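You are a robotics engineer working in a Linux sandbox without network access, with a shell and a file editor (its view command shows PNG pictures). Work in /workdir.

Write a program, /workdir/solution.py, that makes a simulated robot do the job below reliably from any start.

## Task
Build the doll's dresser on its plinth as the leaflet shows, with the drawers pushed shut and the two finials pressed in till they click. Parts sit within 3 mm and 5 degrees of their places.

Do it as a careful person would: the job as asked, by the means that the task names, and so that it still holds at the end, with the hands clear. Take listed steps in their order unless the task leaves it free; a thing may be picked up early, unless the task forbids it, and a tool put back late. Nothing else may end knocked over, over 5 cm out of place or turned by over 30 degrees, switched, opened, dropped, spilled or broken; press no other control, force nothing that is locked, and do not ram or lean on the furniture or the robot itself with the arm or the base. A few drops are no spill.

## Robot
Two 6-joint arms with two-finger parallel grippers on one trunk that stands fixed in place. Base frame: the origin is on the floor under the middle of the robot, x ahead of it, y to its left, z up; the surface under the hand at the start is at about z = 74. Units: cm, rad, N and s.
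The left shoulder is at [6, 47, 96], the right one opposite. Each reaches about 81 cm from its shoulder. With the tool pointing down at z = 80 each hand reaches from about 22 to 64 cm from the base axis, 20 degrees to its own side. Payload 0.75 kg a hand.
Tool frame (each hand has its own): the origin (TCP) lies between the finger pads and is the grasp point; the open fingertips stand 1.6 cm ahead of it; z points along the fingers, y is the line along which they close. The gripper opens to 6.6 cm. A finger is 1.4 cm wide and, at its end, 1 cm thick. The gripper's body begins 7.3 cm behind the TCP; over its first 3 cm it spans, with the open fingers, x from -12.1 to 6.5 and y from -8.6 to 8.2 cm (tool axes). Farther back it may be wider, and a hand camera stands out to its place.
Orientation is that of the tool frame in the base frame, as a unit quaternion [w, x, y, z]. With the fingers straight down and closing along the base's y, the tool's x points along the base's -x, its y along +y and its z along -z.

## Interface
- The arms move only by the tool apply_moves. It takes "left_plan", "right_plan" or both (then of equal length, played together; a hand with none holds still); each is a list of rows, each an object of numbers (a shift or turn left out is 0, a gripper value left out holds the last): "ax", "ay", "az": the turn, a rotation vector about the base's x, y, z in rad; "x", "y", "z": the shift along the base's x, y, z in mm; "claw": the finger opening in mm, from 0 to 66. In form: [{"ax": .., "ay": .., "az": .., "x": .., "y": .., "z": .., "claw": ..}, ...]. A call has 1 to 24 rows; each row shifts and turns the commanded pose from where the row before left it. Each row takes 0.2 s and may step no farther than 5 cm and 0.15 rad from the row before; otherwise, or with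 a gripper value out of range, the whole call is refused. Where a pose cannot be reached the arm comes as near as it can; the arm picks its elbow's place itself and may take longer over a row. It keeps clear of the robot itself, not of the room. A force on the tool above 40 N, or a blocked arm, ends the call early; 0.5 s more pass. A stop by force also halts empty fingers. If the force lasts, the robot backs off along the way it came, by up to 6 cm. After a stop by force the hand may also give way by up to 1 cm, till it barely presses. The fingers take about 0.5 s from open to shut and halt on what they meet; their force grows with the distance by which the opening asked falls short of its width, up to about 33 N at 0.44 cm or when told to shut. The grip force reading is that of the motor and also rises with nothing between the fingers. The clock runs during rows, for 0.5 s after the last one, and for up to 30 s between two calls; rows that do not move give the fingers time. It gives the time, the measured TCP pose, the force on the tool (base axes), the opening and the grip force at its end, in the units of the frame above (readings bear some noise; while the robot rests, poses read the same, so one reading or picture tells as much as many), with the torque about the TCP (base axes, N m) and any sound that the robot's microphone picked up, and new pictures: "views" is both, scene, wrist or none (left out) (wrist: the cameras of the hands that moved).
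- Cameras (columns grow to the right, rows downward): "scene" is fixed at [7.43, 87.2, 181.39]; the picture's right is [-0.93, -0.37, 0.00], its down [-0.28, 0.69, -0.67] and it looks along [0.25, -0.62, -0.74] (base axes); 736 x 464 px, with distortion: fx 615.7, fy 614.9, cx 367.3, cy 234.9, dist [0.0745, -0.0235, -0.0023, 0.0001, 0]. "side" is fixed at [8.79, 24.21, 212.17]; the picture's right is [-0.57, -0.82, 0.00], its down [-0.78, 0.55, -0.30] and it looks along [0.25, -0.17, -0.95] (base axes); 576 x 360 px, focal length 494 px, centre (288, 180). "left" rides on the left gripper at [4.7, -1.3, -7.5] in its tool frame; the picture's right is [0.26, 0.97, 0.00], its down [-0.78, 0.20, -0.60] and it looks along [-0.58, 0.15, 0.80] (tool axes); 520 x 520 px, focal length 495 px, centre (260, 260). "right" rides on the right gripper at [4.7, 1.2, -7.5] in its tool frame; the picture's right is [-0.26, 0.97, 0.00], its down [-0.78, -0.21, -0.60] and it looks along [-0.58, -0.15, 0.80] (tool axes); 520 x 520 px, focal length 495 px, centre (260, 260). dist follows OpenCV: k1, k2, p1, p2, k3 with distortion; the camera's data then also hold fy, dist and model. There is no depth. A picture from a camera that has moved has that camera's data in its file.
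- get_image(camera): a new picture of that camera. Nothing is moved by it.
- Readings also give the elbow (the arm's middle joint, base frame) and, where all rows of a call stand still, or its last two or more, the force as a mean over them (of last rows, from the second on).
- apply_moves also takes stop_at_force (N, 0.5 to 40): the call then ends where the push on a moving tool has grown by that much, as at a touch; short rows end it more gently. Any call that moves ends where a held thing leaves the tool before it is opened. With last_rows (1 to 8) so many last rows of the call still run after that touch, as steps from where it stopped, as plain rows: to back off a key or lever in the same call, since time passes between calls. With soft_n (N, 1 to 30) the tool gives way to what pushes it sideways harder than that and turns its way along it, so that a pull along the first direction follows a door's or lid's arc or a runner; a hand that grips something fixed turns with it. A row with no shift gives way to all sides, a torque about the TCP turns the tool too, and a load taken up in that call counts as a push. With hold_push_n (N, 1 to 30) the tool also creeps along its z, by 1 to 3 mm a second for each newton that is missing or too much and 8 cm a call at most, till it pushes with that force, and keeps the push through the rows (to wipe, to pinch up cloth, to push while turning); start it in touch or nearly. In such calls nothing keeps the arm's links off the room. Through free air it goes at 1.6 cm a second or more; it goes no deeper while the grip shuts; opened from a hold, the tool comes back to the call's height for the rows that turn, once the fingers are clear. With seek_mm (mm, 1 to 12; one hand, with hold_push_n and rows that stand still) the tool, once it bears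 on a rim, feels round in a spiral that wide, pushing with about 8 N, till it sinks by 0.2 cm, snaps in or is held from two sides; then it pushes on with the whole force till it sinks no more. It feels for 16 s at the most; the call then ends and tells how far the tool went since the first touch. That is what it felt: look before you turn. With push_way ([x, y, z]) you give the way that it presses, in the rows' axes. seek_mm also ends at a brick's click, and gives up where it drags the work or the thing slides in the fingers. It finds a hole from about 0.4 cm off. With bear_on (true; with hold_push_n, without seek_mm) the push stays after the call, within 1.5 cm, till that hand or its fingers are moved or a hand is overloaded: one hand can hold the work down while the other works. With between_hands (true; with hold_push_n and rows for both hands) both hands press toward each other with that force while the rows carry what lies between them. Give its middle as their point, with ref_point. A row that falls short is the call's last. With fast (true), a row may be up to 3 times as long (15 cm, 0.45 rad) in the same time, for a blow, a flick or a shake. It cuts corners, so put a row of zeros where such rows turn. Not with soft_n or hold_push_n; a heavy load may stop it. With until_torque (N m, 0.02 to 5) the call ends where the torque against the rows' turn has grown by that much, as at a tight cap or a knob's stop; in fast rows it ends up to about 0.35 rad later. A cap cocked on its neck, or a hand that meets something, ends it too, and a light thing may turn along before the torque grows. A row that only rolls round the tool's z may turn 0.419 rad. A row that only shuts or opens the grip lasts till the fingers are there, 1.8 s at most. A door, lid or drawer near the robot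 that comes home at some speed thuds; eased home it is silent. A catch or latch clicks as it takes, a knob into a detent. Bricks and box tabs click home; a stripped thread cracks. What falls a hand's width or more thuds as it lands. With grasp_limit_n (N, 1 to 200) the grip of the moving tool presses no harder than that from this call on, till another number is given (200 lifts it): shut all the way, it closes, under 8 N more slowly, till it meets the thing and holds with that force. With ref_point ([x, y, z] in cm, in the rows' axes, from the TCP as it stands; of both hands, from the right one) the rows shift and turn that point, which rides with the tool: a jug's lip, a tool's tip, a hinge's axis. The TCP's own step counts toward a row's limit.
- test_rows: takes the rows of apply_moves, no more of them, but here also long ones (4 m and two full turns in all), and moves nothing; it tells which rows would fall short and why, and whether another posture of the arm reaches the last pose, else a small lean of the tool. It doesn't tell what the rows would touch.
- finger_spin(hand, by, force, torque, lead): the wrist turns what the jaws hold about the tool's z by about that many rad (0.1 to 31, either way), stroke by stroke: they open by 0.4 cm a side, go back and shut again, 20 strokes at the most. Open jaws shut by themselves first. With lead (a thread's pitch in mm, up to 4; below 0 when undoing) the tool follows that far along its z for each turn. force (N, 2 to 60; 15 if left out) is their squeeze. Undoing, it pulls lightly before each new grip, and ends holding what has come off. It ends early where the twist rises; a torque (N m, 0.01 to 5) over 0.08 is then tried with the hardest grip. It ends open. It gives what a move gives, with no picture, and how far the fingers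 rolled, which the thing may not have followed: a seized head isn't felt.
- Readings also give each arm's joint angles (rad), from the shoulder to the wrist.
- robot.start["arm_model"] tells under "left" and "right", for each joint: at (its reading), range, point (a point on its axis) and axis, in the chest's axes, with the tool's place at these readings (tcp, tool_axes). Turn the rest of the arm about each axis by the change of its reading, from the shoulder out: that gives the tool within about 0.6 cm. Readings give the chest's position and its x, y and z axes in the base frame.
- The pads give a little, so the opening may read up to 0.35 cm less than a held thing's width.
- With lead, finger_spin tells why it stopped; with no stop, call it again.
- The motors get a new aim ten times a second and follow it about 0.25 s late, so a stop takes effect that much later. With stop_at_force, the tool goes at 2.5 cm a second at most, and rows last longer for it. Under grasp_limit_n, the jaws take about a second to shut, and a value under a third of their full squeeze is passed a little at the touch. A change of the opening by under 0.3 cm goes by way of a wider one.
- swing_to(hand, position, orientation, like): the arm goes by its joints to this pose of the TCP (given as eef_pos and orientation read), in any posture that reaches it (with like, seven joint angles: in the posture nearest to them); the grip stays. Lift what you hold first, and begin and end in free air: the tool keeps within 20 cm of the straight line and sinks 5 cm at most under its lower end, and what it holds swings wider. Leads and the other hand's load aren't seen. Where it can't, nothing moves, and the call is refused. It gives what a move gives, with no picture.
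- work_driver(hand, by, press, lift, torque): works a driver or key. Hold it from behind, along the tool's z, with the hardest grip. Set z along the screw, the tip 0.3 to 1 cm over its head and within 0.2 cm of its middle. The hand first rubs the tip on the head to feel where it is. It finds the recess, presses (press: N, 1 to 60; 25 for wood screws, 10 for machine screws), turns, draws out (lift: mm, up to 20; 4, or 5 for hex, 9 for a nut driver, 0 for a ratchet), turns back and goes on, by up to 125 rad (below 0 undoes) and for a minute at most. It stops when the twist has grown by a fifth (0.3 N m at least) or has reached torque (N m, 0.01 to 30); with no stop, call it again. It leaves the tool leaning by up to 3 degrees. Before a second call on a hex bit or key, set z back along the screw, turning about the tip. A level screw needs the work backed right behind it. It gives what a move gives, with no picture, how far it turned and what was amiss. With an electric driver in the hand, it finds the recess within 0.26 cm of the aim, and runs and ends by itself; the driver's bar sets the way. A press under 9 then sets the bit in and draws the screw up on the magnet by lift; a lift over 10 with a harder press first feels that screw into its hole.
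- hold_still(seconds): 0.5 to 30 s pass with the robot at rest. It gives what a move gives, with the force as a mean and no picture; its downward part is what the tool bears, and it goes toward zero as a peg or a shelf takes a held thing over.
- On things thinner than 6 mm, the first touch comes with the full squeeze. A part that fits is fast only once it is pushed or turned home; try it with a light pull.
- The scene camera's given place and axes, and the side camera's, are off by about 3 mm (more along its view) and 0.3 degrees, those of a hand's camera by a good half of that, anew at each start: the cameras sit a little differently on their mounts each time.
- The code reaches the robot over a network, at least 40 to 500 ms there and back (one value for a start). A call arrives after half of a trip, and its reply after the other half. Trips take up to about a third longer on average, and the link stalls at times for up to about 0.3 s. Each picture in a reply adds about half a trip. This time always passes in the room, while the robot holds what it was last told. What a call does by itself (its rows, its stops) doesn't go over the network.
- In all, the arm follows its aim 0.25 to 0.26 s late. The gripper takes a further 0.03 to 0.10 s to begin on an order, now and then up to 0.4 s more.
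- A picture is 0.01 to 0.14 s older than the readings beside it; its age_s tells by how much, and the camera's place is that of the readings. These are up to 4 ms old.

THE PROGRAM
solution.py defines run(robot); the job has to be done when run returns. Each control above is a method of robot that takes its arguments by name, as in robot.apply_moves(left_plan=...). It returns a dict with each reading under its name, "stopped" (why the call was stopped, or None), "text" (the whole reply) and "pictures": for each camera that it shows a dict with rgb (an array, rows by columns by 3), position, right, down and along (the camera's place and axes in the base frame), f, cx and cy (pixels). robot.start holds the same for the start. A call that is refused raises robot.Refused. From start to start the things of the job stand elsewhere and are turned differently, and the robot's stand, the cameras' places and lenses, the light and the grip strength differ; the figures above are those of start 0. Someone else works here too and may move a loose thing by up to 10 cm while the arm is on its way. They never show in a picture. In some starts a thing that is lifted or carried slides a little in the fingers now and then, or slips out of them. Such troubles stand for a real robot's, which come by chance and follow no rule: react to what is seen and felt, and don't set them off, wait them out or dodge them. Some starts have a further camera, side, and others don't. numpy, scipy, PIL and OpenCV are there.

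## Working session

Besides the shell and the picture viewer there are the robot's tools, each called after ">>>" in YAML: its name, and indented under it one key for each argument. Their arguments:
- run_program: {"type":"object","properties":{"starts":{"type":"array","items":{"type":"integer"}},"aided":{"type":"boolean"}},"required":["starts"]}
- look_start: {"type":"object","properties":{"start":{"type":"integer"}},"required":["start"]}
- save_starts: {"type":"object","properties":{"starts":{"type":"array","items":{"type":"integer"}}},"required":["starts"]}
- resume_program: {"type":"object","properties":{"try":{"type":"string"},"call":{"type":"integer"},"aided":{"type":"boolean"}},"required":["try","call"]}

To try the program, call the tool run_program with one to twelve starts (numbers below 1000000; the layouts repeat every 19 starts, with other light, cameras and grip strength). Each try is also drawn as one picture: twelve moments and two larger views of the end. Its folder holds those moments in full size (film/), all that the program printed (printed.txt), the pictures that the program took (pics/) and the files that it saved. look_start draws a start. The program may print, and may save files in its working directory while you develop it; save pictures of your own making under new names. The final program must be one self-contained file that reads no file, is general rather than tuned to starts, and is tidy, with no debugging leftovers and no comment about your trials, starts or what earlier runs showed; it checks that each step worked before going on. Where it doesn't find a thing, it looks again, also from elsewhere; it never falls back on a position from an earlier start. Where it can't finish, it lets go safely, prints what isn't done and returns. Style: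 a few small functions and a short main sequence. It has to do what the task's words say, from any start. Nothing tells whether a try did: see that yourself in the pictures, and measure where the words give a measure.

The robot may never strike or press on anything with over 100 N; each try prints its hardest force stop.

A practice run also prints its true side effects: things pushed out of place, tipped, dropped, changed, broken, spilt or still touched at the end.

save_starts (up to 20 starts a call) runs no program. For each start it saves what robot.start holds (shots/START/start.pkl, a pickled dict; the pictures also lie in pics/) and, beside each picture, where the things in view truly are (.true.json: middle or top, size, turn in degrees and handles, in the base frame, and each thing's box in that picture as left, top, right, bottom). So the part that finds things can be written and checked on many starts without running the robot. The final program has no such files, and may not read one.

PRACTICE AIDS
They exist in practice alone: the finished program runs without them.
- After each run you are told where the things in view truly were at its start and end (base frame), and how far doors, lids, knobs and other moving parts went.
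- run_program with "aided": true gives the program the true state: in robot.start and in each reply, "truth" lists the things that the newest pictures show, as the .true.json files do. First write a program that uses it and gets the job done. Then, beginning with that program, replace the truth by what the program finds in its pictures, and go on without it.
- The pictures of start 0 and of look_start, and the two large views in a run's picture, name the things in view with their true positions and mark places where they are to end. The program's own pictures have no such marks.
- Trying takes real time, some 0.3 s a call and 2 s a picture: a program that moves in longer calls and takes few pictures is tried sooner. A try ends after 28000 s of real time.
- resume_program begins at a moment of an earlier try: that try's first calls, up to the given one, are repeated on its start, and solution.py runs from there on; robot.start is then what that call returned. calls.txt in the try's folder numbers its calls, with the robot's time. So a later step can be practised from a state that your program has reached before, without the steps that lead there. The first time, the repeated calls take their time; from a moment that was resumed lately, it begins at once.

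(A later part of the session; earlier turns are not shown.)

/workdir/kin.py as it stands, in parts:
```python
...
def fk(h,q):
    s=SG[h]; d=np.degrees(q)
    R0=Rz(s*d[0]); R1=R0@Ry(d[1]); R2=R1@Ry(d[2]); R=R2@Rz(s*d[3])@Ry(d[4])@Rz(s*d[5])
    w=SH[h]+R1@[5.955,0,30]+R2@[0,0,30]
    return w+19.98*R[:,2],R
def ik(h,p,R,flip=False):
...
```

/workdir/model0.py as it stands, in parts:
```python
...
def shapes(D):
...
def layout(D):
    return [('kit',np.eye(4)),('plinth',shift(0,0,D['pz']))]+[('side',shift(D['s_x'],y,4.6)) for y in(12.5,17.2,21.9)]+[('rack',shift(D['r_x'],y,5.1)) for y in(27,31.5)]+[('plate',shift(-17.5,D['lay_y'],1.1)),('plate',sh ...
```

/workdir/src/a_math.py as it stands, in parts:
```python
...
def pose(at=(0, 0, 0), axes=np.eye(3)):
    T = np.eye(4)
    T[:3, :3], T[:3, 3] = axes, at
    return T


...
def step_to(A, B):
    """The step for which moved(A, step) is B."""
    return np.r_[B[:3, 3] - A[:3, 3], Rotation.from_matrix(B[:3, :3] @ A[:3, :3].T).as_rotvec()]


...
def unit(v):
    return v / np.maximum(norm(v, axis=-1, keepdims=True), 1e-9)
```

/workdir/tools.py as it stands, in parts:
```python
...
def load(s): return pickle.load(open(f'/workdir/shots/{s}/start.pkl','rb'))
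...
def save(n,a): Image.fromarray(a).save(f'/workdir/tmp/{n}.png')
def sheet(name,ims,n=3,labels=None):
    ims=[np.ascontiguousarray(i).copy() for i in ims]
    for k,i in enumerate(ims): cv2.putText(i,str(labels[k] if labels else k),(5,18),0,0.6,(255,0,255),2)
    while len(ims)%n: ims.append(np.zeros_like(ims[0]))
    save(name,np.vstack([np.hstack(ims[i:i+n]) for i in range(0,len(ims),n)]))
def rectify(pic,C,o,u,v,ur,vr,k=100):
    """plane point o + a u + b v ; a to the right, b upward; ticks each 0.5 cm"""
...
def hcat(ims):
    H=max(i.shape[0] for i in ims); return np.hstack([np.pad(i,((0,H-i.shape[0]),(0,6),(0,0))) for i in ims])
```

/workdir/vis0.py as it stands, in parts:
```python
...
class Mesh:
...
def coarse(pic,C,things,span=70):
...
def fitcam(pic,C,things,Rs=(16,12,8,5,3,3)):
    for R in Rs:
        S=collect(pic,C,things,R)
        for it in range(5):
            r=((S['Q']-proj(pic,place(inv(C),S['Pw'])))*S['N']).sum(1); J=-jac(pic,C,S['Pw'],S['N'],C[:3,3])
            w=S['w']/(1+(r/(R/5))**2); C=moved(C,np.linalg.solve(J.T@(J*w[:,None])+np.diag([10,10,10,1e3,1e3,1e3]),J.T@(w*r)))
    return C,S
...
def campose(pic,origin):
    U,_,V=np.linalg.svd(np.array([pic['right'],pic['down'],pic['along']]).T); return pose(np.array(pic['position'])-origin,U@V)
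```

```bash
cd /workdir; python3 - <<'E'
import json
D=json.load(open('tmp/D.json'))
D.update(mx0=-21,mx1=9,my0=-34,my1=34,mh=1.8,tx=3.75,ty=7.95,th=.8,ph=.7,pz=.7,sy=6.2,slot_w=.315,cham=.11,foot_x=-.5,foot_l=1.32,gr_x=2.2,gr_w=.27,gr_l=5.52,s_t0=-1.75,s_t1=-.35,s_top=3.5,s_bot=-3.5,s_f0=-1.45,s_f1=1.15,s_n0=-.33,s_n1=.37,s_nx=0,r_t=.5,r_top=4,r_bot=-4,r_f=.7,r_n0=-1.25,r_n1=1.55,r_nw=.33,r_nx=0,w_x=-1.4,w_l=.72,w_rx=.8,w_rl=.72,w_w=.315,w_gx=2.2,c_x=0,c_l=.52,c_hx=0,c_hy=4,px=2.9,py=7.1,s_x=-16.35,h_x=-16.5,lay_y=-18.2)
json.dump(D,open('tmp/D.json','w'))
E
sed -i "s/^FIX=.*/FIX={'ph','mh','cham','s_f0','s_f1','r_f','r_bot','s_bot','mx0','mx1','my0','my1','pz'}/" ba.py; python3 ba.py x 4 3 3 | tail -4
cat > an2.py <<'E'
from vis0 import *; from tools import *; import kin
np.set_printoptions(precision=1,suppress=True,linewidth=170)
D=json.load(open('tmp/D.json')); M={k:Mesh(F) for k,F in shapes(D).items()}
V=pickle.load(open('tmp/views.pkl','rb')); o=np.array((49,17.5,76.5))
th=[(M[n],T) for n,T in layout(D)+V[0]['extra']]
L=pickle.load(open('runs/005_start4/log.pkl','rb')); out=[]
off=np.radians([.6,-.9,.9,-.4,-1.4,-.6])
for tag,h,p,R,r in L:
    if h!='left' or h not in r['pictures']: continue
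    pic=r['pictures'][h]; C0=campose(pic,o); q=np.delete(r[h+'_joint angles'],2); T=lambda q:pose(kin.fk(h,q)[0]-o,kin.fk(h,q)[1])
    w,x,y,z=r[h+'_orientation']; m=inv(T(q))@C0
    if not out: m0=m
    C,S=fitcam(pic,T(q+off)@m0,th,(14,8,4,3))
    Tt=C@inv(m0); qt=kin.ik(h,Tt[:3,3]+o,Tt[:3,:3]); qc=kin.ik(h,p,R)
    print(tag,round(np.mean(abs(S['off'])<1),2),'true-read',(qt-q)*1000,'read-cmd',(q-qc)*1000,step_to(m0,m)[:3]*10)
    out.append((tag,q,qt,qc,C,C0,r))
pickle.dump(out,open('tmp/an2.pkl','wb'))
E
python3 an2.py
```

```text
[0.95, 0.97, 0.81, 0.8, 0.83, 0.83, 0.85, 0.82, 0.86, 0.78, 0.78, 0.71, 0.75, 0.76, 0.96, 0.9, 0.81, 0.94, 0.84, 0.83, 0.8, 0.75, 0.83, 0.73, 0.82, 0.86, 0.74, 0.75, 0.81]
left [ 0.55 -0.95  0.98 -0.41 -1.51 -0.7 ] [0.22 0.33 0.23 0.42 0.36 0.47 0.22 0.61 0.31 0.57 0.58 0.5  0.5  0.28 0.33 0.55 0.54 0.21]
right [ 1.24  0.55 -1.22 -4.    1.65  2.87] [0.3  0.23 0.24 0.17 0.27 0.13 0.37 0.19 0.34 0.26 0.3 ]
{'mx0': -21, 'mx1': 9, 'my0': -34, 'my1': 34, 'mh': 1.8, 'tx': 3.726, 'ty': 7.919, 'th': 0.768, 'ph': 0.7, 'pz': 0.7, 'sy': 6.197, 'slot_w': 0.322, 'cham': 0.11, 'foot_x': -0.499, 'foot_l': 1.324, 'gr_x': 2.238, 'gr_w': 0.282, 'gr_l': 5.541, 's_t0': -1.755, 's_t1': -0.347, 's_top': 3.506, 's_bot': -3.5, 's_f0': -1.45, 's_f1': 1.15, 's_n0': -0.334, 's_n1': 0.383, 's_nx': -0.003, 'r_t': 0.509, 'r_top': 4.01, 'r_bot': -4, 'r_f': 0.7, 'r_n0': -1.247, 'r_n1': 1.543, 'r_nw': 0.339, 'r_nx': 0.006, 'ds_nx': -0.059, 'ds_nw': 0.326, 'ps_nx': -0.031, 'w_x': -1.385, 'w_l': 0.708, 'w_rx': 0.808, 'w_rl': 0.722, 'w_w': 0.31, 'w_gx': 2.231, 'c_x': -0.013, 'c_l': 0.508, 'c_hx': -0.008, 'c_hy': 3.995, 'c_hr': 0.32, 'hx': 1.956, 'hy': 0.952, 'hh': 1.088, 'h_x': -16.522, 'rhx': 1.349, 'bhx': 0.868, 'bhy': 6.131, 'bhh': 2.17, 'ris_y': 3.195, 'ris_w': 0.391, 'ris_in':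 0.014, 'fh': 0.998, 'fx2': 4.432, 'd_f0': -1.596, 'd_f1': -1.213, 'd_w': 2.743, 'd_h': 1.514, 'd_t': 0.304, 'd_kz': -0.071, 'd_kr': 0.672, 'd_kx': -2.287, 'd_sr': 0.427, 'd_ch': 0.216, 'px': 2.908, 'py': 7.104, 's_x': -16.368, 'r_x': -16.626, 'lay_y': -18.201}
claw 0.97 true-read [ 16.2 -18.3  25.2 -14.1 -35.3  -1.8] read-cmd [ 4.4 11.  -0.3 -0.2  7.5  0.5] [0. 0. 0.]
claw 0.96 true-read [ 16.2 -17.7  24.6 -15.4 -33.1  -1.4] read-cmd [ 4.4 11.   6.7  1.8 -3.5  0.5] [0.1 0.3 0. ]
claw 0.96 true-read [ 15.2 -17.8  25.2 -14.  -33.5  -1.7] read-cmd [ 4.4 11.   6.7  1.8  1.5 -1.5] [0.  0.3 0.1]
claw 0.97 true-read [ 14.2 -17.2  24.6 -12.5 -33.6  -4.7] read-cmd [ 4.4 11.   6.7  3.8  1.5 -2.5] [0.  0.5 0.5]
claw 0.97 true-read [ 14.4 -16.4  24.  -14.1 -32.8  -2.8] read-cmd [ 4.4 11.   6.7  6.8  1.5 -6.5] [-0.1  0.5  0.5]
claw 0.97 true-read [ 13.6 -17.7  25.1 -11.9 -33.1  -5.5] read-cmd [ 4.4 12.   6.7 -0.2 -1.5  2.5] [-0.1  0.7  0.5]
claw 0.98 true-read [ 16.7 -17.2  24.5 -15.4 -32.9  -0.4] read-cmd [ 2.4 12.   7.7  3.8 -1.5  0.5] [ 0.3 -0.   0.2]
j0 0.97 true-read [ 15.3 -15.4  24.2 -15.1 -33.8  -2.2] read-cmd [-5.6 12.   7.7 -0.2  7.5  2.5] [0.2 0.5 1.2]
j0 0.98 true-read [ 15.4 -17.   24.1 -15.6 -33.2  -1.9] read-cmd [ 4.4 14.   7.7  4.8  0.5 -2.5] [-0.2  0.6  0.2]
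j0 0.97 true-read [ 14.2 -18.6  28.1 -14.7 -37.   -2.7] read-cmd [ 7.4 14.   7.7  1.8  1.5 -2.5] [-0.3  0.4  0.5]
j0 0.98 true-read [ 17.  -17.3  25.8 -16.8 -37.    0.4] read-cmd [-6.6 14.   7.7  1.8  0.5 -1.5] [ 0.2 -0.2  0.5]
j1 0.98 true-read [ 14.7 -16.7  24.3 -14.4 -34.   -1. ] read-cmd [-2.6  8.   7.7  1.8  0.5 -1.5] [-0.2  0.8  0.3]
j1 0.98 true-read [ 14.8 -17.3  24.3 -16.  -32.7  -0.1] read-cmd [-0.6 35.   6.7  1.8  5.5 -1.5] [-0.1  0.8  0.1]
j1 0.96 true-read [ 15.5 -17.4  26.3 -16.3 -35.8  -1.5] read-cmd [-0.6 34.   6.7  1.8  5.5  0.5] [-0.1  0.6  0.6]
j1 0.98 true-read [ 15.4 -19.2  27.2 -15.9 -35.2  -1.5] read-cmd [-0.6  4.   6.7  1.8 -1.5  0.5] [-0.1  0.5  0.1]
j2 0.99 true-read [ 15.6 -16.3  22.7 -13.  -32.5  -2.5] read-cmd [-0.6  9.   3.7 -0.2  1.5 -1.5] [-0.2 -0.   0.1]
j2 0.98 true-read [ 15.2 -17.3  24.  -14.9 -33.8  -2.1] read-cmd [ 0.4 11.  16.7  4.8  1.5  0.5] [-0.3  0.5  0.2]
j2 0.97 true-read [ 16.  -17.9  27.6 -17.3 -34.9  -0.5] read-cmd [ 0.4 12.  15.7  3.8  1.5 -2.5] [0.2 0.6 0.6]
j2 0.97 true-read [ 15.4 -17.6  25.9 -14.1 -35.9  -1.6] read-cmd [ 0.4 12.   7.7 -2.2  0.5 -1.5] [0.1 0.2 0.5]
j3 0.97 true-read [ 15.9 -16.2  24.9 -15.5 -33.4  -1.7] read-cmd [ 0.4 12.   7.7 -3.2  3.5  2.5] [0.2 0.3 0.7]
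j3 0.98 true-read [ 16.1 -15.9  24.3 -14.8 -32.8  -1.6] read-cmd [ 0.4 12.   9.7  4.8 -3.5 -2.5] [0.3 0.4 0.6]
j3 0.96 true-read [ 15.8 -18.3  27.2 -15.6 -35.8  -2.2] read-cmd [ 0.4 14.   7.7  7.8  7.5 -2.5] [0.4 0.6 0.4]
j3 0.97 true-read [ 15.9 -17.9  25.2 -15.8 -33.9  -1.1] read-cmd [ 0.4 14.   9.7 -3.2 -3.5  0.5] [ 0.   0.2 -0. ]
j4 0.98 true-read [ 15.5 -17.2  24.1 -14.1 -34.1  -2.8] read-cmd [ 0.4 14.   9.7  3.8  4.5 -2.5] [-0.3  0.2  0.3]
j4 0.98 true-read [ 15.4 -17.2  25.7 -14.8 -34.   -2.5] read-cmd [ 0.4 14.   7.7  3.8  1.5 -2.5] [0.3 0.5 0.5]
j4 0.98 true-read [ 15.6 -17.2  26.7 -16.  -34.8  -1.7] read-cmd [ 0.4 14.   7.7  3.8 -0.5 -2.5] [0.2 0.5 0.7]
j4 0.99 true-read [ 15.6 -17.1  25.5 -15.5 -33.4  -1.7] read-cmd [ 0.4 14.   9.7  1.8  1.5 -2.5] [0.2 0.4 0.5]
j5 0.97 true-read [ 15.6 -17.4  26.2 -15.5 -35.4  -1.6] read-cmd [  0.4  14.    9.7   4.8   1.5 -12.5] [0.1 0.2 0.4]
j5 0.98 true-read [ 15.6 -16.9  25.1 -14.7 -33.3  -2.2] read-cmd [ 0.4 14.   9.7 -0.2  3.5  5.5] [0.2 0.4 0.7]
j5 0.97 true-read [ 16.1 -17.1  26.1 -15.4 -34.1  -1.9] read-cmd [ 0.4 14.   9.7 -2.2  0.5  5.5] [0.4 0.5 0.4]
j5 0.98 true-read [ 16.2 -17.   25.8 -15.8 -33.8  -1.4] read-cmd [ 0.4 14.   9.7  1.8 -1.5 -4.5] [0.4 0.3 0.6]
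rand 0.98 true-read [ 16.5 -17.   24.1 -15.6 -34.1  -2.2] read-cmd [-3.4 18.   7.  -1.7  3.1 -5.6] [0.3 0.2 0.2]
rand 0.98 true-read [ 16.1 -18.1  27.6 -19.3 -35.2   2.7] read-cmd [-3.7  6.6 21.8 -0.7  1.9  5.4] [-0.1  0.3  0.2]
rand 0.87 true-read [ 18.7 -19.1  36.4 -32.9 -47.5  15.4] read-cmd [ 2.2 32.6 23.5 -5.  -1.   4.2] [-0.2  0.1  0.4]
rand 0.95 true-read [ 14.1 -17.9  26.4 -14.7 -37.6  -5.5] read-cmd [-4.9  5.8  5.8 -3.9 -0.9 -1.6] [-0.1  0.6  0.7]
rand 0.98 true-read [ 15.4 -17.8  28.8 -19.1 -35.1   1.3] read-cmd [-6.7 34.2 16.4  6.9 -1.7  1.5] [0.2 0.9 0.9]
rand 0.98 true-read [ 15.9 -18.5  26.  -15.3 -35.4  -1.9] read-cmd [ 4.7 29.3  4.  -8.3  0.1  2. ] [0.3 0.2 0.4]
rand 0.97 true-read [ 15.6 -16.9  23.7 -17.2 -35.3  -2.5] read-cmd [-6.  24.9  3.3 -4.6  5.5 -1.9] [-0.1  0.4  0.4]
rand 0.99 true-read [ 16.  -11.7  18.9 -13.2 -30.5  -1. ] read-cmd [-6.   2.6 22.1  5.1 -2.3 -6.5] [-0.2  0.6  0.6]
rand 0.99 true-read [ 15.9 -14.2  21.  -14.2 -29.6  -0.3] read-cmd [-4.6  6.6 16.4  1.6  2.   2.9] [0.2 0.3 0.3]
rand 0.98 true-read [ 15.2 -18.   27.1 -15.8 -35.9  -2.2] read-cmd [ 3.1 32.2 11.5  0.1  5.  -1.3] [0.3 0.3 0.2]
rand 0.98 true-read [ 17.1 -14.4  22.4 -17.1 -31.3   3.3] read-cmd [-1.5 23.1 10.1  0.3 -6.3  0.4] [-0.1  0.3  0.7]
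rand 0.99 true-read [ 15.9 -15.1  23.4 -14.8 -31.   -0.1] read-cmd [-1.1  6.4 19.3  4.1  0.3 -0.8] [-0.1  0.5  0.6]
rand 0.98 true-read [ 16.5 -14.9  22.3 -14.8 -32.6  -1.1] read-cmd [ 9.3 30.6  6.8 -4.2 -1.3  5. ] [-0.  -0.   0.5]
rand 0.97 true-read [ 15.8 -17.4  24.5 -14.7 -36.5  -2.9] read-cmd [ 7.7  6.1 23.4 -7.7 -3.  -0.4] [ 0.2  0.1 -0.1]
rand 0.97 true-read [ 15.  -17.3  26.4 -16.1 -35.5  -0.8] read-cmd [-6.   8.8 17.   7.3 -0.4  4.4] [-0.1  0.8  0.5]
rand 0.97 true-read [ 16.5 -19.6  32.2 -17.1 -40.6   0.5] read-cmd [-2.4 29.6 20.3  3.9  2.3  6.6] [ 0.4 -0.1  0.8]
rand 0.98 true-read [ 16.8 -18.6  26.7 -19.2 -35.1   2.5] read-cmd [ 7.3 34.3 -0.3  0.8  6.9  3.4] [-0.2  0.  -0.2]
rand 0.97 true-read [ 17.2 -17.9  27.7 -19.  -34.8   1.9] read-cmd [ 6.9  4.5 18.9 -0.2 -0.9  5.3] [0.4 0.3 0.7]
rand 0.99 true-read [ 17.6 -14.2  18.5 -14.1 -31.    0.2] read-cmd [-4.4 24.8  8.8 -2.9 -3.8 -6. ] [ 0.  -0.1 -0.3]
rand 0.97 true-read [ 16.3 -18.3  26.6 -15.8 -34.1   0.1] read-cmd [-3.2 -2.3 29.6  8.4  3.1 -0.5] [ 0.   0.4 -0. ]
rand 0.93 true-read [ 15.7 -19.2  35.5 -28.4 -45.4  10.6] read-cmd [ 7.1 17.3 23.4 -3.3  4.8 -3.3] [-0.5  0.8  0.3]
rand 0.97 true-read [ 17.2 -18.   28.8 -22.5 -36.2   3.5] read-cmd [-2.2 22.8 29.7 -6.4 -3.1 -0.5] [0.2 0.4 0.6]
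pose 0.94 true-read [ 17.1 -15.5  19.1 -11.7 -31.1  -5.6] read-cmd [ 3.8  7.6 16.1  0.   0.7 -6.2] [0.1 0.4 0.3]
pose 0.85 true-read [ 11.  -17.7  19.1  -9.1 -25.7 -10.5] read-cmd [ 3.8  8.6 14.1  0.   2.7  5.6] [0.4 0.8 0.2]
pose 0.86 true-read [ 12.2  -7.5   3.1  -8.8 -21.4  -8.9] read-cmd [ 2.8 10.6 13.1  3.  -4.3 -9.9] [ 0.6 -0.5  0.1]
pose 0.9 true-read [ 12.2 -15.6  15.2  -7.4 -24.5  -8.8] read-cmd [ 2.8 12.6 11.1  0.   0.7  8.2] [ 0.1  0.8 -0.2]
pose 0.8 true-read [  4.  -16.   18.   -9.  -24.5 -18.6] read-cmd [  5.6  24.1   2.5 -10.2  -3.5   7.4] [ 0.5  0.9 -0.1]
pose 0.61 true-read [ 14.8 -13.3  10.4  -8.5 -19.9  -6.7] read-cmd [-4.2  8.6 14.1  3.  -0.3 -6.2] [-0.3  0.4  0.6]
pose 0.8 true-read [ 10.6 -18.4  18.7  -8.9 -24.8 -12.1] read-cmd [-3.2 10.6 13.1 -2.   0.7  9.6] [ 0.6  0.9 -0.2]
pose 0.86 true-read [ 11.2  -7.3   2.2  -7.9 -19.2 -11.5] read-cmd [-3.2 10.6 11.1  2.   0.7 -3.9] [ 0.3 -0.1  0.2]
pose 0.81 true-read [ 14.  -15.9  17.6  -8.1 -24.5 -10.1] read-cmd [-3.2 10.6  9.1  0.   2.7  2.2] [0.4 0.2 0.5]
pose 0.82 true-read [  3.6 -15.7  18.5  -9.6 -23.6 -18.3] read-cmd [ 5.6 26.1  0.5 -7.2  1.5  0.4] [1.2 0.7 0.2]
```

```bash
cd /workdir
python3 - <<'E'
from tools import *
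L=pickle.load(open('runs/005_start4/log.pkl','rb'))
g=lambda a:(255*(a/255.)**.55).astype(np.uint8)
c=[l[4] for l in L if l[0]=='claw']; print([r['left_opening'] for r in c])
sheet('a',[g(r['pictures']['left']['rgb']) for r in c[:6]])
s=[l[4] for l in L if l[0]=='seen']; print(s[0].keys())
sheet('b',[g(r['pictures']['right']['rgb'])[::-1,::-1] for r in s[:9]])
E
```

```text
[6.62, 5.0, 3.49, 1.99, 0.59, 0.03, 6.58]
dict_keys(['stopped', 'text', 'taken', 'pictures'])
```

View /workdir/tmp/a.png

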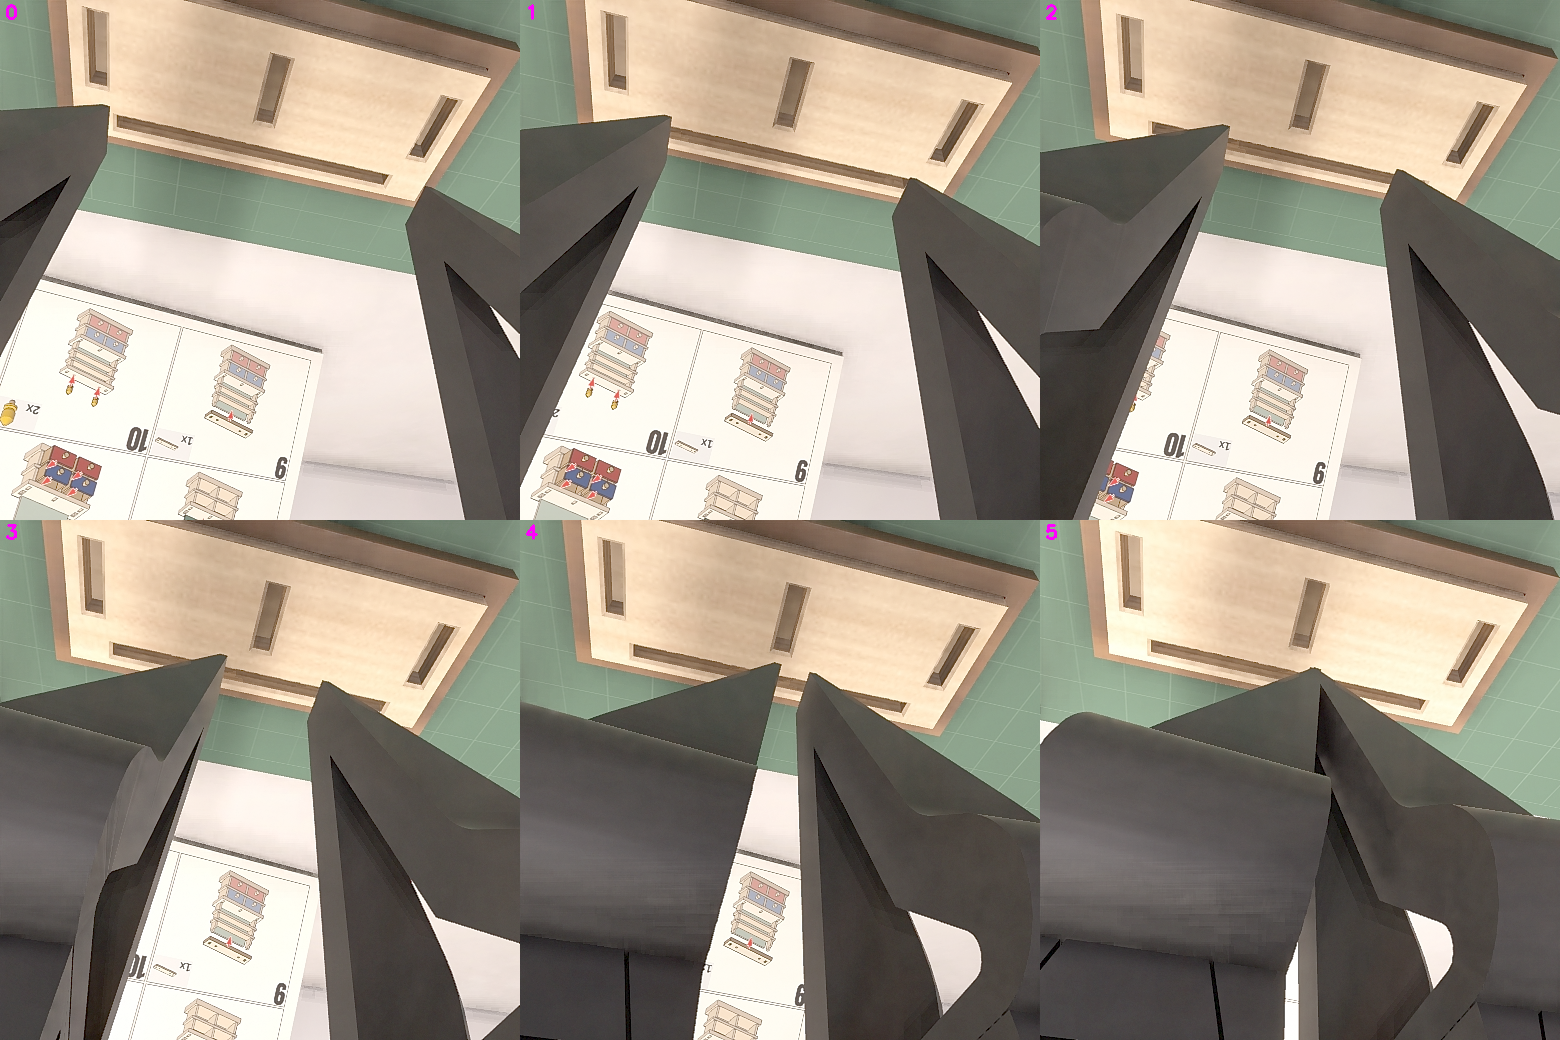

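View /workdir/tmp/b.png

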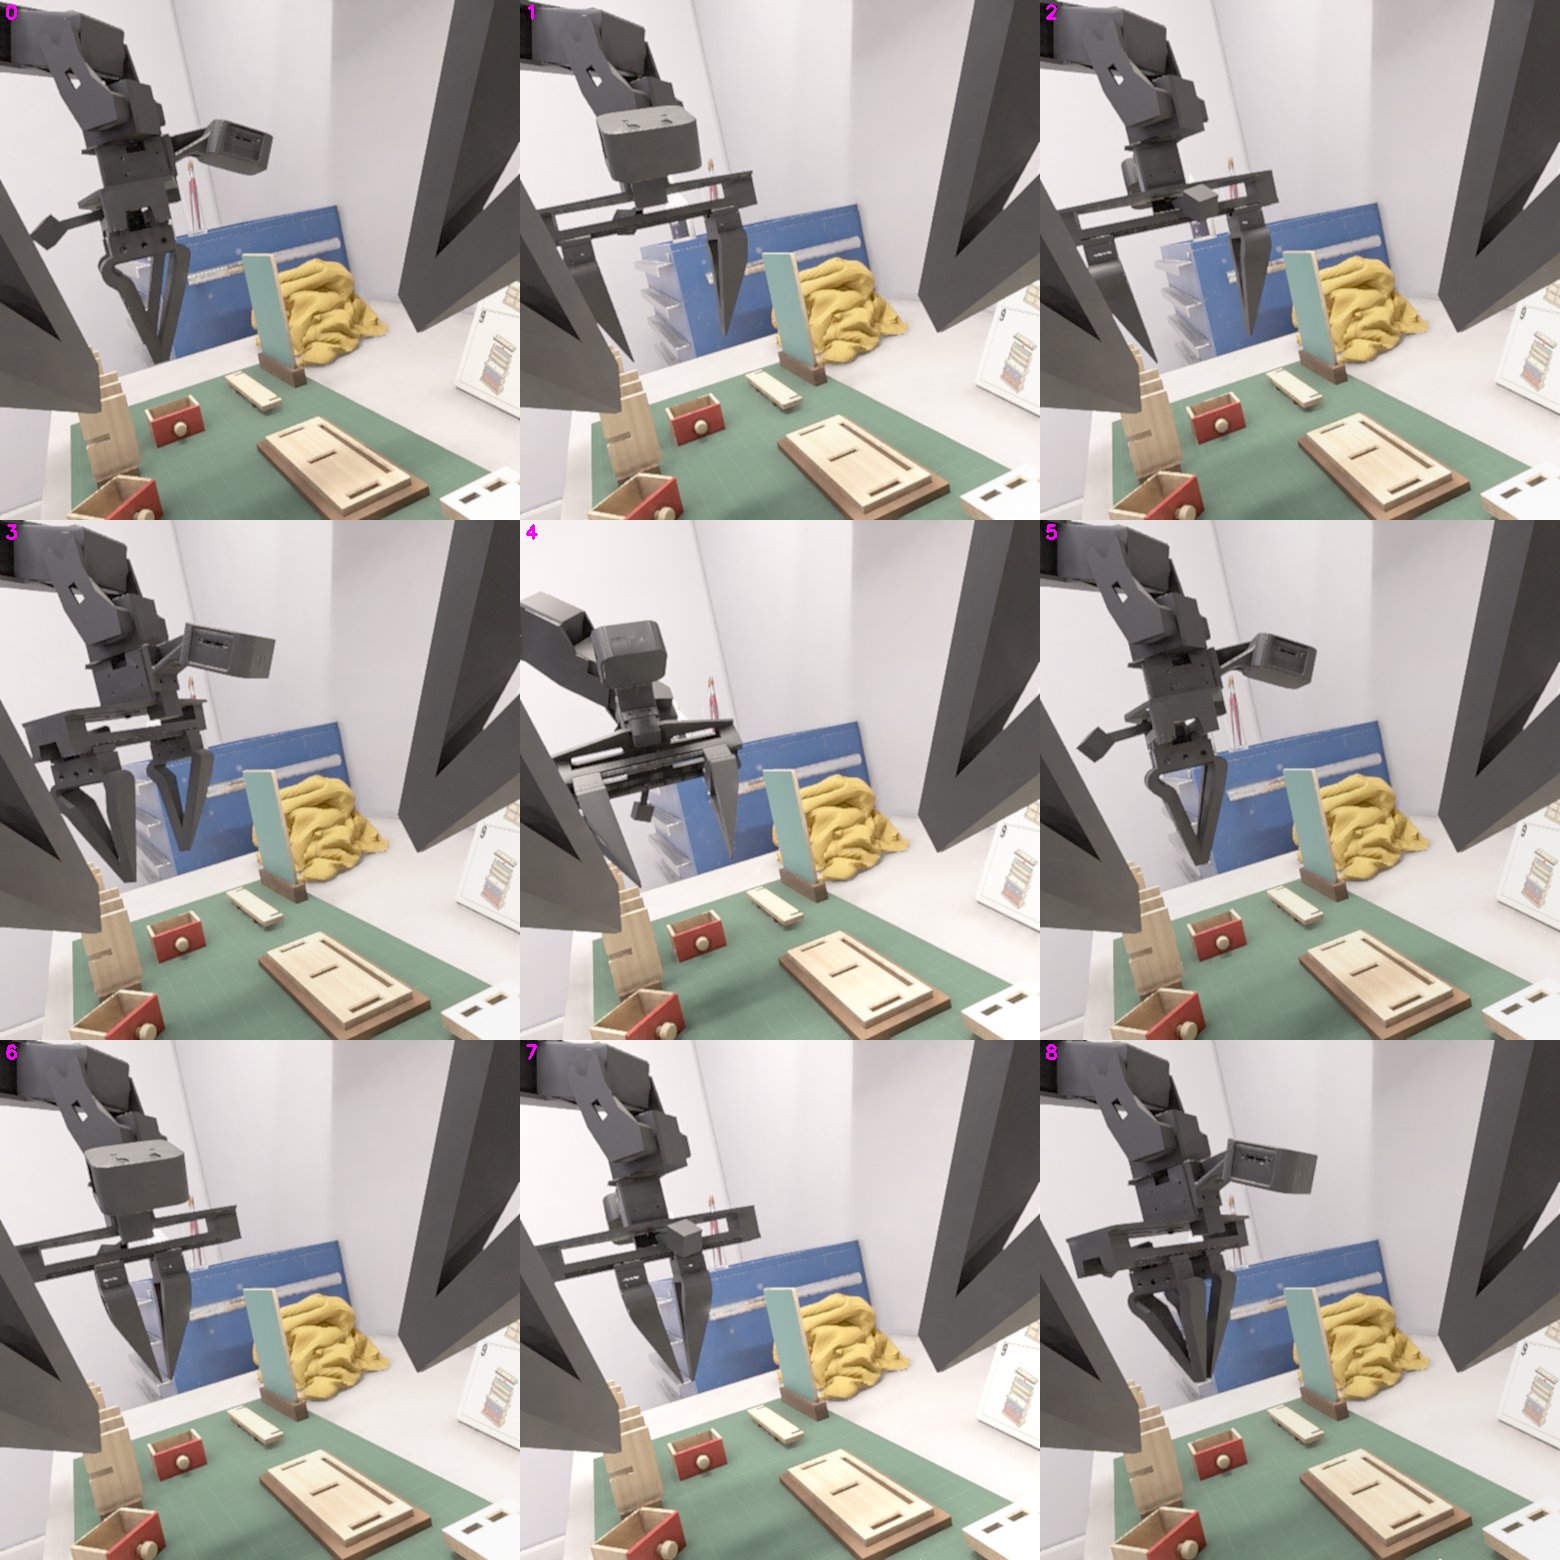

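```bash
cd /workdir; cat > an3.py <<'E'
from vis0 import *; from tools import *; import kin
np.set_printoptions(precision=2,suppress=True,linewidth=170)
D=json.load(open('tmp/D.json')); M={k:Mesh(F) for k,F in shapes(D).items()}
V=pickle.load(open('tmp/views.pkl','rb')); o=np.array((49,17.5,76.5))
th=[(M[n],T) for n,T in layout(D)+V[0]['extra']]
L=pickle.load(open('runs/005_start4/log.pkl','rb')); A=[a for a in pickle.load(open('tmp/an2.pkl','rb')) if a[0]=='pose']
s=[l[4]['pictures']['right'] for l in L if l[0]=='seen']
C=campose(s[5],o); C,S=fitcam(s[5],coarse(s[5],C,th),th); print(np.mean(abs(S['off'])<1),step_to(campose(s[5],o),C))
ims=[]
g=lambda a:(255*(a/255.)**.55).astype(np.uint8)
for i,org,u,ur in((5,(0,-1,0),(1,0,0),(-13,8)),(7,(0,0,0),(0,1,0),(-9,9)),(1,(0,0,0),(0,1,0),(-9,9))):
    p,R=kin.fk('left',A[i][2]); T=pose(p-o,R); print(A[i][6]['left_opening'],(inv(T)@C)[:3,3])
    ims.append(rectify(dict(s[i],rgb=g(s[i]['rgb'])),inv(T)@C,org,u,(0,0,-1),ur,(-2.5,19),34))
save('a',hcat(ims))
# triangulate finger corners from own camera
c=[l[4] for l in L if l[0]=='claw']; r=c[0]; w,x,y,z=r['left_orientation']
m=inv(pose(np.array(r['left_eef_pos'])-o,Rotation.from_quat([x,y,z,w]).as_matrix()))@campose(r['pictures']['left'],o); print(m)
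def tri(obs,side):
    A=[];b=[]
    for op,(u,v) in obs:
        d=unit(m[:3,:3]@[(u-259.5)/495.3,(v-259.5)/495.3,1]); P=np.eye(3)-np.outer(d,d); A.append(P); b.append(P@(m[:3,3]-side*op/2*Y))
    return np.linalg.lstsq(np.vstack(A),np.concatenate(b),rcond=None)[:2]
print(tri([(6.62,(108,106)),(5,(150,116)),(3.49,(189,126)),(1.99,(226,135)),(.59,(260,144))],-1))
print(tri([(6.62,(101,104)),(5,(144,114)),(3.49,(184,124))],-1))
print(tri([(6.62,(106,153)),(5,(147,158)),(3.49,(184,165))],-1))
print(tri([(6.62,(425,186)),(5,(389,178)),(3.49,(356,169)),(1.99,(323,161)),(.59,(290,152))],1))
print(tri([(6.62,(406,225)),(5,(372,217)),(3.49,(340,209)),(1.99,(307,201)),(.59,(276,194))],1))
print(tri([(6.62,(70,177)),(5,(118,186)),(3.49,(162,197)),(1.99,(204,208))],-1))
E
python3 an3.py
```

```text
0.8710601719197708 [-0.35 -0.46  0.01 -0.01  0.01 -0.02]
0.54 [  3.82 -36.14  -6.25]
0.54 [36.05  4.09 -6.26]
6.58 [-36.15  -3.69  -6.44]
[[ 0.26 -0.78 -0.58  4.65]
 [ 0.97  0.21  0.15 -1.22]
 [-0.   -0.6   0.8  -7.49]
 [ 0.    0.    0.    1.  ]]
(array([0.73, 0.14, 1.89]), array([0.]))
(array([0.82, 0.05, 1.69]), array([0.]))
(array([-0.14,  0.19,  1.8 ]), array([0.01]))
(array([0.66, 0.2 , 1.98]), array([0.]))
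(array([-0.26,  0.16,  1.83]), array([0.]))
(array([ 0.08, -0.02,  0.09]), array([0.]))
```

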